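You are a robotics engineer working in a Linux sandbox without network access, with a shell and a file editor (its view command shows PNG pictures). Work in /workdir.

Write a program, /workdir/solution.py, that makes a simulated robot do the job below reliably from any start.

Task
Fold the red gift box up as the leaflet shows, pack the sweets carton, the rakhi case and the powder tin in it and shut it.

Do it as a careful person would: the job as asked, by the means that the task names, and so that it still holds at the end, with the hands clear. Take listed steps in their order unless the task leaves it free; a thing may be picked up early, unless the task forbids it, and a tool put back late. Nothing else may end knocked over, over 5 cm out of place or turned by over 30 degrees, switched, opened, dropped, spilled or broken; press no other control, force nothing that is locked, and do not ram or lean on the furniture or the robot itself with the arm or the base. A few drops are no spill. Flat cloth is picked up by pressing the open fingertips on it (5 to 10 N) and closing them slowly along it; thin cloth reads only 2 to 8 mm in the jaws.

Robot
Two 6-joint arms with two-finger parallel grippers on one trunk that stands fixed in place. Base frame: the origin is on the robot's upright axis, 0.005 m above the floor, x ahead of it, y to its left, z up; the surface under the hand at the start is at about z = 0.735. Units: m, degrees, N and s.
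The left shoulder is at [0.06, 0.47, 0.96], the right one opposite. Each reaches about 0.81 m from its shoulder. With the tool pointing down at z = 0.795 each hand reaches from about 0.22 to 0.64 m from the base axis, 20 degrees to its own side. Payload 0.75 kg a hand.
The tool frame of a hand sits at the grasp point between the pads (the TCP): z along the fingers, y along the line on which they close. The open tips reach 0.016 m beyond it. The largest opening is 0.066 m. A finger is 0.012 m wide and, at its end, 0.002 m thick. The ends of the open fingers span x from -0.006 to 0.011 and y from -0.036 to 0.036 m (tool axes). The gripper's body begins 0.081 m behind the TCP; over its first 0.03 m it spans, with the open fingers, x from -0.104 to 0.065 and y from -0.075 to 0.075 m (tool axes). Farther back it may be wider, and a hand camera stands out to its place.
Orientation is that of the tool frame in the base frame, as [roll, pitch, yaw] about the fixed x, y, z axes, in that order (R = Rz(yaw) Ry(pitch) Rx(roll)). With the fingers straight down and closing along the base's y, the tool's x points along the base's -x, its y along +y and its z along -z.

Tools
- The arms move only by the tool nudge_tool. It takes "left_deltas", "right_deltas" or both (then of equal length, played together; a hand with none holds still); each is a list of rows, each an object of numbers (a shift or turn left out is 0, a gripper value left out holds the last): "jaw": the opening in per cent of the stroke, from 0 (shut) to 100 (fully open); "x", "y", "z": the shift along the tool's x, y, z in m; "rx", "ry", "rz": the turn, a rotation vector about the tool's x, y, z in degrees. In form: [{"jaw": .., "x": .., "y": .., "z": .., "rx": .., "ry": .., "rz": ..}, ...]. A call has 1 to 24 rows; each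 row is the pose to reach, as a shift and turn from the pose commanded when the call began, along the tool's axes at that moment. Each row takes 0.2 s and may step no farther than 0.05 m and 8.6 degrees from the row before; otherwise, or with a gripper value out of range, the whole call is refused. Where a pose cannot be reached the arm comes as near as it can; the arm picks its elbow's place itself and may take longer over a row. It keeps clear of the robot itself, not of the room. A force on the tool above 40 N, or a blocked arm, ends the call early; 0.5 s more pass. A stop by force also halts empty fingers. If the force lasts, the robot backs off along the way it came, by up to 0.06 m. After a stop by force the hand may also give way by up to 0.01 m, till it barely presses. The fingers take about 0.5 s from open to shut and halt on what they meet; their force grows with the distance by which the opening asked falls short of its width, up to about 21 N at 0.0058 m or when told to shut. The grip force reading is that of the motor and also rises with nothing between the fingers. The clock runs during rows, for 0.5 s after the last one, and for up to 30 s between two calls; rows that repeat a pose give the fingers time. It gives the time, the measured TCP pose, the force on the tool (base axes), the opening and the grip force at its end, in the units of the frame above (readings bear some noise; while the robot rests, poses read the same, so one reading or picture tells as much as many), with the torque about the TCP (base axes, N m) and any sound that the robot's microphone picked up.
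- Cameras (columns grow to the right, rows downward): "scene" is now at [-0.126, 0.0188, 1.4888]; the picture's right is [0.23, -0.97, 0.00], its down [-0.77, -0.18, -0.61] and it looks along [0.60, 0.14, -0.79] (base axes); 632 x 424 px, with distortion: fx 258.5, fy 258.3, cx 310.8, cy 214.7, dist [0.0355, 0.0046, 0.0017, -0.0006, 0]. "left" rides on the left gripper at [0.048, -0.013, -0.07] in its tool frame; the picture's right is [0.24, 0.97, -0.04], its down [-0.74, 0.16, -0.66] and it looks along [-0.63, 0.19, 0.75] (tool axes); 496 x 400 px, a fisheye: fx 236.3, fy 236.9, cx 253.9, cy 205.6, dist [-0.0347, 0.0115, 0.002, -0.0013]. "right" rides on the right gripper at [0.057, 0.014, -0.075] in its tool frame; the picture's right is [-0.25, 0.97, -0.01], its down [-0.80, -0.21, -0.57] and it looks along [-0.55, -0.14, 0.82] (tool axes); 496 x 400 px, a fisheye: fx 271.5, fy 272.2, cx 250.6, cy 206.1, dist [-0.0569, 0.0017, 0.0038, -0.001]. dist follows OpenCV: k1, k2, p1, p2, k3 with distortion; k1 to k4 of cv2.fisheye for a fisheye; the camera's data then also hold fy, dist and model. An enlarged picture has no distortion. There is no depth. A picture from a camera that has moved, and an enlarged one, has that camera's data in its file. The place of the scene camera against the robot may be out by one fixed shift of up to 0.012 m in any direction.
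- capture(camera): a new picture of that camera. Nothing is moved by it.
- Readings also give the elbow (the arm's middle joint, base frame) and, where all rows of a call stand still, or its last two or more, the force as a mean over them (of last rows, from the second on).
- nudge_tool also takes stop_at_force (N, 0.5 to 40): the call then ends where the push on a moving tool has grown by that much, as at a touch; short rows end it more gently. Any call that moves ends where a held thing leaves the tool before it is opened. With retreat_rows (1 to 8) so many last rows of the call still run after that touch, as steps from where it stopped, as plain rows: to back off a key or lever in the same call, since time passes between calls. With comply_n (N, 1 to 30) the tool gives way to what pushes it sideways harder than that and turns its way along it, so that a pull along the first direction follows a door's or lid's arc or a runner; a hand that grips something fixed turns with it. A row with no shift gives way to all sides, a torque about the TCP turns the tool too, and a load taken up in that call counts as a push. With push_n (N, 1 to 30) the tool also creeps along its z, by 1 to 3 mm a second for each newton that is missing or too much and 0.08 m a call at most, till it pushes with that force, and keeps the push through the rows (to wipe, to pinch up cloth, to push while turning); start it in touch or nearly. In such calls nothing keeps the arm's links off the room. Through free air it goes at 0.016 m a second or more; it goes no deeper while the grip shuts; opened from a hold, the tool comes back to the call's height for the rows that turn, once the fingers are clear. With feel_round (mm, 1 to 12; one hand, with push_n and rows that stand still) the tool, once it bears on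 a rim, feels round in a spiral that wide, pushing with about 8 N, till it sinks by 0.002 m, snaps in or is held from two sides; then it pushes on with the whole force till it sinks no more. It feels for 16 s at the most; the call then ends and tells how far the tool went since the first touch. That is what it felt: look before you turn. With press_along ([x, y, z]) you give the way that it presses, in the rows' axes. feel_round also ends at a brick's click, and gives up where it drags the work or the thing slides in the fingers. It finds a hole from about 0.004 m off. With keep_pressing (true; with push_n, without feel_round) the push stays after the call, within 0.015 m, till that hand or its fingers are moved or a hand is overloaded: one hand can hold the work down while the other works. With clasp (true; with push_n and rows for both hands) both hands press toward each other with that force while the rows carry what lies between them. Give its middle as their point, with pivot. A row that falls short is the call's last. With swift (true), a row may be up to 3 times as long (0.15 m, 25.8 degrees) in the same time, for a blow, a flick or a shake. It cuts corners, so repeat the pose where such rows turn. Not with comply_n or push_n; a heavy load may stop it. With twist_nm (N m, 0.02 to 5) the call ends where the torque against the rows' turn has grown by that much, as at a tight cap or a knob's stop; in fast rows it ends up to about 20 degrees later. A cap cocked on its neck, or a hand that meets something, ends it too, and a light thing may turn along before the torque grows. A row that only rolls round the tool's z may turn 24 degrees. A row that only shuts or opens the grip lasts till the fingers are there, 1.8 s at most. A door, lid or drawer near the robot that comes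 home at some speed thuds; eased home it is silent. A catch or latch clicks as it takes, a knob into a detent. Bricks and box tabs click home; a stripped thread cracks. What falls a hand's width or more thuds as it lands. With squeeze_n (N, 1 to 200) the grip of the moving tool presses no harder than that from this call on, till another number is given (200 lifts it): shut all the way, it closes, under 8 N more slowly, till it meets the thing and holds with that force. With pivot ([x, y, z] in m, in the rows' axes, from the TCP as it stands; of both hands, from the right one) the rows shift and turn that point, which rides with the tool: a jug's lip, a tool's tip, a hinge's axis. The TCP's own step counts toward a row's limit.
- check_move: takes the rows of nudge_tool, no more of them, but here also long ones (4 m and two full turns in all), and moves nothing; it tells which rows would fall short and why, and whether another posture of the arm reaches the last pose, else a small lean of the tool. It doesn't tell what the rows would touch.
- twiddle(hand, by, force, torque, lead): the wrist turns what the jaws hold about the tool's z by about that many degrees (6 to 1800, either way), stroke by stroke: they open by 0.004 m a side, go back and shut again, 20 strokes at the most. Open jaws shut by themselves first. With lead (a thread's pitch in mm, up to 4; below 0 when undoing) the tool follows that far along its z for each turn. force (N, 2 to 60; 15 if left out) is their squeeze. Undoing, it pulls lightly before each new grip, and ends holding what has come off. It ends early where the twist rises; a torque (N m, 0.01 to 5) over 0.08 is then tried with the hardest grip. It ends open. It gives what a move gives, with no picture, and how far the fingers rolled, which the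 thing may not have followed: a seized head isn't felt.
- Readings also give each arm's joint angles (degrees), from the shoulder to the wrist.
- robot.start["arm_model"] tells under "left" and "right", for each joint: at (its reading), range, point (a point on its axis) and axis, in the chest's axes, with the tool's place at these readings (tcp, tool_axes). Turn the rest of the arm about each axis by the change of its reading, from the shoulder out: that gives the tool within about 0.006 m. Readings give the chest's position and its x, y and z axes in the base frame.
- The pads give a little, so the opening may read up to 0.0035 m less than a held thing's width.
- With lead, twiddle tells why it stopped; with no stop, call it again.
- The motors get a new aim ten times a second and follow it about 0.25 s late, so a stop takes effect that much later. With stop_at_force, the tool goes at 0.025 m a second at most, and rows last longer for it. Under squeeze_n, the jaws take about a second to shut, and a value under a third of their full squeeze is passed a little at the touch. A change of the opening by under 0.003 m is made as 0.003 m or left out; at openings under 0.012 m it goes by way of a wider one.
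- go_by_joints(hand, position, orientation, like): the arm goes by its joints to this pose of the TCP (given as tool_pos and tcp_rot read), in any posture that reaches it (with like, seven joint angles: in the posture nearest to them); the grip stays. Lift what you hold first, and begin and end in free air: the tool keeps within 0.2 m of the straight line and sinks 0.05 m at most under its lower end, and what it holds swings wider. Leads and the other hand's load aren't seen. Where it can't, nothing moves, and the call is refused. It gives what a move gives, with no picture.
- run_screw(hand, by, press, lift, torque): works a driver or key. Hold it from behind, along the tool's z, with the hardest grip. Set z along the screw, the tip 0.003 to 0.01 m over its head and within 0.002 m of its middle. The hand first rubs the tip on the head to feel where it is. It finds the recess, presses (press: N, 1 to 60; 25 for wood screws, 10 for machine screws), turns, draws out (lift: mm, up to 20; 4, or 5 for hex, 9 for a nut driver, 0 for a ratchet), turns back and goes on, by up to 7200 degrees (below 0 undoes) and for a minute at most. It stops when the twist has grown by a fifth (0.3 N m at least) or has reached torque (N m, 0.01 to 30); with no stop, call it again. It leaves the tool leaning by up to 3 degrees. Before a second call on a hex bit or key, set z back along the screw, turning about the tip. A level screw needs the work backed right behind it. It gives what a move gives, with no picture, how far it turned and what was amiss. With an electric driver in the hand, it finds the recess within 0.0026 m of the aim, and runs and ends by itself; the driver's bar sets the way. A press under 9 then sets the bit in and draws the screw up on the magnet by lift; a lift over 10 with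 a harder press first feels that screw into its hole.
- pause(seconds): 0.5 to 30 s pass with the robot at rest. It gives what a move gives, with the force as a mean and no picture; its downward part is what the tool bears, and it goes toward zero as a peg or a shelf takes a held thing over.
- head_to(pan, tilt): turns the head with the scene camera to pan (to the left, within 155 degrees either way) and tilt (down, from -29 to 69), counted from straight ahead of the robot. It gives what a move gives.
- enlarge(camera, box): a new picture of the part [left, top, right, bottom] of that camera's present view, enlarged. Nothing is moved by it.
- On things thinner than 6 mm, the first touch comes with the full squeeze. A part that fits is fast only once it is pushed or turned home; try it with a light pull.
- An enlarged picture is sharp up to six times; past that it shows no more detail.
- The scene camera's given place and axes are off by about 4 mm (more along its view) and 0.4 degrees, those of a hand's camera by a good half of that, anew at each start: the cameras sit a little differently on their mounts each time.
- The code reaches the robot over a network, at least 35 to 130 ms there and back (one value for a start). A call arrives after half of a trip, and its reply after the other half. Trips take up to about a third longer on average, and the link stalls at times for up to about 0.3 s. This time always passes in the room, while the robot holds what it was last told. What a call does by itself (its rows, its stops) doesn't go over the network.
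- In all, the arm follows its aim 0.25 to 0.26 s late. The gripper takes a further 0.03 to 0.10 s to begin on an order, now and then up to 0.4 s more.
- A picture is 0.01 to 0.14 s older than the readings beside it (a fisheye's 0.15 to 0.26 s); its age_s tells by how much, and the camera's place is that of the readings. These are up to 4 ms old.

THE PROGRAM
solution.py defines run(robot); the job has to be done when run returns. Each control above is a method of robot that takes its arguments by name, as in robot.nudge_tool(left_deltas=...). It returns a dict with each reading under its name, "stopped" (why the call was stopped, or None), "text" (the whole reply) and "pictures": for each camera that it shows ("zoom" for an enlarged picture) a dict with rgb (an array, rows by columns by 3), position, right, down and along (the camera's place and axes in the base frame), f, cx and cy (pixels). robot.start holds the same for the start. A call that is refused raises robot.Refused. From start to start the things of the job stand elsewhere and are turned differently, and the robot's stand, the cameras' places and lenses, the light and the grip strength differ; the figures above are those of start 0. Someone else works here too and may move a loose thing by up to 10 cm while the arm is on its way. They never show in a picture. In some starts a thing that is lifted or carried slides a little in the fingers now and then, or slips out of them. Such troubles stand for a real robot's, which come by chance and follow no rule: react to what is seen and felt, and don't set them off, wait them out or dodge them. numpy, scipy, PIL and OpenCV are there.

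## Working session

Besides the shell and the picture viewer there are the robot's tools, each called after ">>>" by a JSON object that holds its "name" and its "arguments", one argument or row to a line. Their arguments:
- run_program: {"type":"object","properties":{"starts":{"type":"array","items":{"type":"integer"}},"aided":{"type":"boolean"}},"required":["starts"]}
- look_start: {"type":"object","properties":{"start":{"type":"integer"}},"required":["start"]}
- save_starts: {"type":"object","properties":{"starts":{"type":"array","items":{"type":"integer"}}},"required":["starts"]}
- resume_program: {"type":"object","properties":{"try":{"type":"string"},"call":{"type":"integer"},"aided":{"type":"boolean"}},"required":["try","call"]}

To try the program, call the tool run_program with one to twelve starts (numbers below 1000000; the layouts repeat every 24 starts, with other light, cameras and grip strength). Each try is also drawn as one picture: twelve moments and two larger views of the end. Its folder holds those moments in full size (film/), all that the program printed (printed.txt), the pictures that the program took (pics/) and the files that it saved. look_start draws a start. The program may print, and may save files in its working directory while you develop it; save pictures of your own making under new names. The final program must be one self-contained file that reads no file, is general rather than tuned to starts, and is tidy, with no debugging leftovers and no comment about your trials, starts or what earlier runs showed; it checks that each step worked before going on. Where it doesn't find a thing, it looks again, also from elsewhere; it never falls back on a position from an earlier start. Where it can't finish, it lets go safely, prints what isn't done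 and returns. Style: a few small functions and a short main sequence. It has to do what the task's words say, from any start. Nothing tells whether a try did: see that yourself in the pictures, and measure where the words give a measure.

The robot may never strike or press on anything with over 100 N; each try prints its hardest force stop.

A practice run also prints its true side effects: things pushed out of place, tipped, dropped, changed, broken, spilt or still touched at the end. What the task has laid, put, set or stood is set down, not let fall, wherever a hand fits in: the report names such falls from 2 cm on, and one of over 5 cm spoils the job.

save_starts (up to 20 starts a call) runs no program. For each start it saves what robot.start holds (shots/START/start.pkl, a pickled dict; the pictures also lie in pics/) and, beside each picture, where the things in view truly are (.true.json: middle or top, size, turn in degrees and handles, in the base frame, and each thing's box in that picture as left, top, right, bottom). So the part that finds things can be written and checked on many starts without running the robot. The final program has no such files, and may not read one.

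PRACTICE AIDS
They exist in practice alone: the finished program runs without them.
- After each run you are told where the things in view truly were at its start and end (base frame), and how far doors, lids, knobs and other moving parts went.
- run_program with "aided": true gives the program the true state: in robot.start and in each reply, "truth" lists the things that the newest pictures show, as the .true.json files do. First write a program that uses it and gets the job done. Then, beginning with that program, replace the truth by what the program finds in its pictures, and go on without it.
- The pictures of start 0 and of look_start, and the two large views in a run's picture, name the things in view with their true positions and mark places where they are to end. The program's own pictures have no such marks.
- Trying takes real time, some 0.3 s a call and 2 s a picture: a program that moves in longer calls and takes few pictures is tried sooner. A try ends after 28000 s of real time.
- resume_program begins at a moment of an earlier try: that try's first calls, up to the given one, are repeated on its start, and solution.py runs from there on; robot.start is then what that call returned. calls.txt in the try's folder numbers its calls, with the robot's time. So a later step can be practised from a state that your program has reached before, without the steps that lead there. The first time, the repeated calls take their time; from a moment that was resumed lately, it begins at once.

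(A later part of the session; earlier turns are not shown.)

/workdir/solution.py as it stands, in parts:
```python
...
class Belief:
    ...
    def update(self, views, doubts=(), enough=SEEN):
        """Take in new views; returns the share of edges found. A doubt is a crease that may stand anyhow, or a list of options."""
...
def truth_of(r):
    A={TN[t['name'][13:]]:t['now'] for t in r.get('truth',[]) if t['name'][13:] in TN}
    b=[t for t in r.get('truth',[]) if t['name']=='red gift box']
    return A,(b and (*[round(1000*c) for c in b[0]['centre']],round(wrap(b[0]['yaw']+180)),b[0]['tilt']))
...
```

```bash
cd /workdir; for s in 488 500 487; do echo == $s; grep -A1 '^ \. ' runs/101_start$s/log.txt | grep -v '^--' | paste - - | tr -d "'" | tr -s ' \t' ' ' | head -7 | cut -c1-170; done
```

```text
== 488
 . l [-21.3 65.4 51. ] [-21.3 65.4 51. ] w0.0 F25.5 [ 2 -5 9] 433 {front: 90, back: -2, flap: 1} (309, -279, 758, 10, 7)
 . l [-21.1 69.9 50.3] [-21.1 69.9 50.3] w0.0 F25.3 [-3 5 10] 435 {front: 90, back: -2, flap: 1} (308, -278, 764, 10, 12)
 . l [-21.2 75.3 49.4] [-21.2 75.3 49.4] w0.0 F25.7 [ 4 -7 7] 437 {front: 90, lid: -1, flap: 1} (308, -276, 771, 10, 18)
 . r [ 0.7 -265.4 117.8] [ 0.5 -294. 76.9] w49.9 F0.1 [ 8 -6 -5] 441 {front: 90, lid: -1, flap: 1} (308, -276, 771, 10, 18)
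 . r [ -0.4 -265.3 116.7] [ -0.4 -266.1 115.8] w1.2 F14.0 [ 8 -9 -2] 444 {front: 89, lid: 9, flap: 15} (307, -273, 763, 9, 11)
 . l [-20.7 67.6 50.8] [-20.7 67.6 50.8] w0.0 F25.4 [-4 8 18] 446 {front: 90, lid: 11, flap: 8} (307, -274, 754, 10, 4)
 . l [-20.5 59.9 50.6] [-20.5 59.9 50.6] w0.0 F25.3 [-4 9 19] 448 {front: 90, lid: 11, flap: 5} (308, -277, 748, 10, 0)
== 500
 . l [-19. 63.1 50.9] [-19. 63.1 50.9] w0.0 F17.7 [ 6 -7 7] 376 {front: 89, back: -2, flap: 0} (399, -159, 744, -12, 4)
 . l [-19.1 68.6 50.9] [-19.1 68.6 50.9] w0.0 F17.8 [ 6 -5 8] 378 {front: 89, back: -2, flap: 0} (399, -158, 751, -11, 10)
 . l [-19.4 73.1 50.1] [-19.4 73.1 50.1] w0.0 F18.0 [ 7 -6 7] 380 {front: 89, lid: -1, flap: 0} (399, -156, 757, -11, 15)
 . r [ -1.3 -273.9 96.6] [ -1.3 -302.8 55.3] w50.5 F0.0 [ 1 -2 4] 384 {front: 89, lid: -1, flap: 0} (399, -156, 757, -11, 15)
 . r [ 1.6 -265.2 115.9] [ 1.6 -265.8 115. ] w1.1 F12.1 [ 6 -8 -4] 387 {front: 89, lid: 12, flap: 12} (400, -153, 747, -11, 7)
 . l [-19.1 67.5 50.7] [-19.1 67.5 50.7] w0.0 F18.0 [-1 2 16] 389 {front: 90, lid: 12, flap: 9} (400, -153, 743, -11, 4)
 . l [-17.9 61.6 50.5] [-17.9 61.6 50.5] w0.0 F18.0 [-5 10 18] 391 {front: 90, lid: 11, flap: 6} (400, -156, 738, -11, 0)
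== 487
 . l [-20.9 64.7 51.2] [-20.9 64.7 51.2] w0.0 F25.4 [ 4 -6 9] 463 {front: 90, back: -2, flap: 1} (332, -272, 749, 13, 7)
 . l [-23. 69.1 50.9] [-23. 69.1 50.9] w0.0 F25.6 [ 2 -5 9] 465 {front: 90, back: -2, flap: 1} (330, -272, 754, 13, 11)
 . l [-25. 74.9 50. ] [-25. 74.9 50. ] w0.0 F25.6 [-1 2 10] 467 {front: 90, lid: -1, flap: 1} (327, -270, 762, 13, 17)
 . r [ -0.3 -269.7 109.6] [ -0.4 -298.4 68.9] w49.8 F0.0 [ 9 -6 -6] 471 {front: 90, lid: -1, flap: 1} (325, -271, 761, 13, 16)
 . r [ -2.9 -274.7 116. ] [ -2.9 -275.6 114.9] w1.3 F16.2 [ 9 -13 -2] 474 {front: 89, lid: 5, flap: 21} (322, -272, 760, 12, 16)
 . l [-24.8 66.4 51. ] [-24.8 66.4 51. ] w0.0 F25.8 [ 0 -1 16] 476 {front: 90, lid: 11, flap: 10} (322, -270, 746, 13, 5)
 . l [-24.5 60.4 51. ] [-24.5 60.4 51. ] w0.0 F25.3 [-2 3 19] 478 {front: 91, lid: 11, flap: 6} (323, -272, 740, 13, 0)
```

```bash
cd /workdir; for s in 500 488; do echo == $s; grep -A1 '^ \. ' runs/101_start$s/log.txt | grep -v '^--' | paste - - | tr -d "':" | sed 's/far /f/g;s/near /n/g;s/ w5[0-9.]*//' | tr -s ' \t' ' ' | tail -14 | cut -c4-190; done; cp solution.py tmp/keep.py; ./rs - 0 1; cat >> solution.py <<'EOF'
def run(robot):
    A={}
    for r in robot.enlarge(camera='scene',box=[235,150,385,250]),robot.capture(camera='right'),robot.capture(camera='left'):
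        a,b=truth_of(r);A.update(a);print(b)
    print(A)
EOF
```

```text
== 500
r [ 50.6 -29.5 196.2] [ 50.4 -66.7 151.6] F0.1 [-6 -3 3] lag1 599 {front 90, lid 32, flap 62, fwing 89, nside 89, nwing 87} (409, -162, 738, -18, 0)
r [ 51. 14.2 177.6] [ 51. -32.4 142.8] F0.0 [-8 -4 0] lag1 601 {front 90, lid 34, flap 62, fside 89, fwing 89, nside 89, nwing 87} (409, -162, 738, -18, 0)
r [ 50.6 43.7 150.6] [ 50.3 -10. 128.3] F0.3 [-7 -5 0] lag2 603 {front 90, lid 42, flap 68, fside 89, fwing 89, nside 89, nwing 87} (409, -162, 738, -18, 0)
r [ 50.3 52.1 131.6] [ 50.2 -4. 116.6] F0.5 [-8 -5 1] lag2 605 {front 90, lid 49, flap 77, fside 89, fwing 89, nside 89, nwing 87} (409, -162, 738, -18, 0)
r [ 50.4 55.4 114.7] [ 50.2 -1.9 105.3] F1.0 [-8 -5 0] lag3 607 {front 90, lid 61, flap 79, fside 89, fwing 89, nside 89, nwing 87} (409, -162, 738, -18, 0)
r [ 50.3 55.9 104.2] [50.2 -1.9 98.2] F0.8 [-7 -6 2] lag5 609 {front 90, lid 65, flap 87, fside 89, fwing 89, nside 89, nwing 87} (409, -162, 738, -18, 0)
r [50.1 55.2 93.4] [49.9 -2.8 90.9] F0.7 [-8 -6 1] lag4 611 {front 90, lid 68, flap 98, fside 89, fwing 89, nside 89, nwing 87} (409, -162, 738, -18, 0)
r [49.9 58.8 79. ] [49.6 0.4 82.5] F1.2 [-8 -7 1] lag3 613 {front 90, lid 74, flap 100, fside 89, fwing 89, nside 89, nwing 88} (409, -162, 738, -18, 0)
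r [49. 59.5 70.2] [48.8 1.9 77.9] F0.6 [-10 -7 1] lag4 615 {front 90, lid 77, flap 102, fside 89, fwing 89, nside 89, nwing 88} (409, -162, 738, -18, 0)
r [49. 64.1 59.5] [49. 7.5 72.5] F0.3 [-11 -10 1] lag2 617 {front 90, lid 80, flap 94, fside 89, fwing 89, nside 89, nwing 88} (409, -162, 738, -18, 0)
r [50.6 64.8 87.2] [50.3 8.7 72.4] F0.2 [10 8 -2] lag1 619 {front 90, lid 81, flap 94, fside 89, fwing 89, nside 89, nwing 88} (409, -162, 738, -18, 0)
l [-75.1 71.4 59.9] [-75.1 71.4 59.9] w0.0 F18.5 [ 0 0 -6] lag1 621 {front 90, lid 81, flap 94, fside 89, fwing 89, nside 89, nwing 88} (409, -162, 738, -18, 0)
l [-103.4 131.4 100.5] [-103.4 131.4 100.5] w0.0 F19.1 [ 7 -10 -5] lag3 623 {front 90, back 87, lid 81, flap 94, fside 89, fwing 89} (409, -162, 738, -18, 0)
r [50.8 69.6 54.5] [50.6 11.5 54.2] F1.0 [-10 -8 2] lag1 625 {front 90, back 88, lid 92, flap 88, fside 89, fwing 89} (409, -162, 738, -18, 0)
== 488
r [ 48.6 -31.2 194.3] [ 48.5 -68.3 149.7] F0.6 [-2 0 4] lag2 647 {front 90, lid 22, flap 69, fwing 86, nside 89, nwing 87} (345, -272, 748, -5, 0)
r [ 50.6 13.8 176.9] [ 50.8 -33.1 142.8] F0.5 [-8 -2 2] lag2 649 {front 90, lid 27, flap 71, fside 89, fwing 86, nside 89, nwing 87} (345, -272, 748, -5, 0)
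r [ 50.9 41.9 152.6] [ 51.2 -11.6 130. ] F0.2 [-8 -2 1] lag3 651 {front 90, lid 40, flap 73, fside 89, fwing 86, nside 89, nwing 87} (345, -272, 748, -5, 0)
r [ 51.2 52. 133. ] [ 51.2 -4.1 118. ] F0.9 [-7 -3 1] lag4 653 {front 90, lid 48, flap 80, fside 89, fwing 87, nside 89, nwing 87} (345, -272, 748, -5, 0)
r [ 50.9 54.4 116.9] [ 50.9 -2.8 107.3] F0.0 [-7 -5 1] lag4 655 {front 90, lid 60, flap 82, fside 89, fwing 87, nside 89, nwing 87} (345, -272, 748, -5, 0)
r [ 50.9 56.5 104.7] [51.1 -1.4 98.4] F0.3 [-5 -2 3] lag6 657 {front 90, lid 65, flap 88, fside 89, fwing 87, nside 89, nwing 88} (345, -272, 748, -5, 0)
r [51. 55.4 94.6] [51.1 -2.8 91.8] F1.1 [-6 -3 2] lag5 659 {front 90, lid 68, flap 100, fside 89, fwing 88, nside 89, nwing 88} (345, -272, 748, -5, 0)
r [50.6 58.9 80.3] [50.8 0.8 83.7] F0.2 [-6 -4 1] lag4 661 {front 90, lid 74, flap 102, fside 89, fwing 88, nside 89, nwing 88} (345, -272, 748, -5, 0)
r [50.2 60.2 71.1] [50.3 2.5 78.3] F0.9 [-6 -3 2] lag4 663 {front 90, lid 77, flap 102, fside 89, fwing 88, nside 89, nwing 88} (345, -272, 748, -5, 0)
r [49.5 65.2 60.2] [49.6 8.6 73.1] F0.3 [-6 -5 2] lag3 665 {front 90, lid 81, flap 94, fside 89, fwing 88, nside 89, nwing 88} (345, -272, 748, -5, 0)
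r [51. 63.4 87.7] [51.3 7.4 72.8] F0.3 [ 9 4 -2] lag2 667 {front 90, lid 81, flap 94, fside 89, fwing 88, nside 89, nwing 88} (345, -272, 748, -5, 0)
l [-75.3 70.5 64.7] [-75.3 70.5 64.7] w0.0 F22.5 [ 1 -6 -6] lag4 669 {front 90, lid 81, flap 94, fside 89, fwing 88, nside 89, nwing 88} (345, -272, 748, -5, 0)
l [-103. 130.1 103.6] [-103. 130.1 103.6] w0.0 F22.7 [ 4 -14 -3] lag4 671 {front 90, back 87, lid 81, flap 94, fside 89, fwing 88, nwing 88} (345, -272, 748, -5, 0)
r [51.3 68.6 56.4] [51.4 10.6 55.6] F0.1 [-8 -5 2] lag3 673 {front 90, back 88, lid 91, flap 88, fside 89, fwing 88, nwing 88} (345, -272, 748, -5, 0)
```

>>> {"name": "resume_program", "arguments": {
  "try": "100_start500",
  "call": 642,
  "aided": true
}}

```text
start 500: the program ran to its end; ended at 1175 s after 3 calls; force stops 0; side effects: gift roll is still touched; gift lid is still touched; picture: runs/102_start500/film.png
truly, at the start (base frame, m): red gift box middle [0.384, 0.011, 0.738], turned -166.0 degrees; sweets carton middle [0.43, 0.368, 0.755], turned 118.0 degrees; red gift box inside top [0.384, 0.01, 0.739], turned -166.0 degrees; rakhi case middle [0.363, 0.305, 0.755], turned 52.0 degrees; powder tin middle [0.292, 0.283, 0.756], turned 152.0 degrees; red gift box right front ear middle [0.245, 0.08, 0.738], turned to -0.0 degrees (shut 90.0, open 0.0); red gift box right side middle [0.27, -0.018, 0.738], turned to -0.0 degrees (shut 90.0, open 0.0); red gift box front wall middle [0.358, 0.109, 0.738], turned to -0.0 degrees (shut 90.0, open 0.0); red gift box wall top middle [0.351, 0.136, 0.738], turned to -0.0 degrees (shut 90.0, open 0.0); red gift box inner wall middle [0.344, 0.163, 0.738], turned to -0.0 degrees (shut 90.0, open 0.0); red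 gift box right back ear middle [0.295, -0.115, 0.738], turned to 0.0 degrees (shut 90.0, open 0.0); red gift box back wall middle [0.409, -0.086, 0.738], turned to -0.0 degrees (shut 90.0, open 0.0); small project board middle [0.349, 0.316, 0.742], turned -63.0 degrees; red gift box left front ear middle [0.471, 0.139, 0.738], turned to -0.0 degrees (shut 90.0, open 0.0); red gift box left side middle [0.497, 0.04, 0.738], turned to -0.0 degrees (shut 90.0, open 0.0); red gift box left back ear middle [0.522, -0.056, 0.738], turned to 0.0 degrees (shut 90.0, open 0.0)
truly, at the end (base frame, m): red gift box middle [0.388, -0.175, 0.738], turned -173.0 degrees; rakhi case middle [0.352, -0.151, 0.748], turned 97.0 degrees; red gift box lid flap middle [0.38, -0.11, 0.812], turned to 97.6 degrees (shut 90.0, open 0.0); red gift box lid middle [0.388, -0.181, 0.812], turned to 71.7 degrees (shut 90.0, open 0.0); red gift box right lid wing middle [0.3, -0.182, 0.794], turned to 88.8 degrees (shut 90.0, open 0.0); red gift box wall top middle [0.379, -0.103, 0.79], turned to 93.1 degrees (shut 90.0, open 0.0); red gift box right side middle [0.297, -0.186, 0.764], turned to 89.6 degrees (shut 90.0, open 0.0); red gift box front wall middle [0.379, -0.101, 0.764], turned to 89.4 degrees (shut 90.0, open 0.0); red gift box inner wall middle [0.379, -0.106, 0.764], turned to 86.1 degrees (shut 90.0, open 0.0); red gift box left side middle [0.478, -0.164, 0.764], turned to 89.5 degrees (shut 90.0, open 0.0); red gift box back wall middle [0.396, -0.249, 0.764], turned to 90.5 degrees (shut 90.0, open 0.0); red gift box right back ear middle [0.333, -0.254, 0.764], turned to 90.1 degrees (shut 90.0, open 0.0); gift box leaflet middle [0.732, -0.026, 0.87], turned -91.0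 degrees; small project board middle [0.349, 0.316, 0.742], turned -63.0 degrees
truly, parts that move: red gift box right front ear turns from 90 (shut) to 0 (open) degrees: -0 at the start, -23.5 to 141 on the way, 89.6 at the end; red gift box right side turns from 90 (shut) to 0 (open) degrees: -0 at the start, -0 to 147.4 on the way, 89.6 at the end; red gift box front wall turns from 90 (shut) to 0 (open) degrees: -0 at the start, -0.6 to 90.6 on the way, 89.4 at the end; red gift box wall top turns from 90 (shut) to 0 (open) degrees: -0 at the start, -4.2 to 94.5 on the way, 93.1 at the end; red gift box inner wall turns from 90 (shut) to 0 (open) degrees: -0 at the start, -0 to 125.9 on the way, 86.1 at the end; red gift box right back ear turns from 90 (shut) to 0 (open) degrees: 0 at the start, -23.5 to 142 on the way, 90.1 at the end; red gift box back wall turns from 90 (shut) to 0 (open) degrees: -0 at the start, -2.3 to 90.5 on the way, 90.5 at the end; red gift box left front ear turns from 90 (shut) to 0 (open) degrees: -0 at the start, -8.2 to 140.2 on the way, 89.6 at the end
(388, -175, 738, 7, 0)
(388, -175, 738, 7, 0)
(388, -175, 738, 7, 0)
{'near front ear': 89.6, 'far wing': 87.8, 'flap': 97.6, 'lid': 71.7, 'near wing': 88.8, 'rim': 93.1, 'far front ear': 89.6, 'near side': 89.6, 'front': 89.4, 'inner': 86.1, 'far side': 89.5}
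```

```bash
cd /workdir && ls && wc -l src/*
```

```text
dev
dry
fin
lg
ll
lm
mk
old
pics
rs
runs
shots
solution.py
src
start0
tmp
  228 src/a_geom.py
  274 src/b_vision.py
  124 src/b_wares.py
  297 src/c_motion.py
   98 src/d_survey.py
  162 src/e_work.py
  368 src/f_fold.py
  181 src/g_pack.py
   49 src/h_main.py
 1781 total
```

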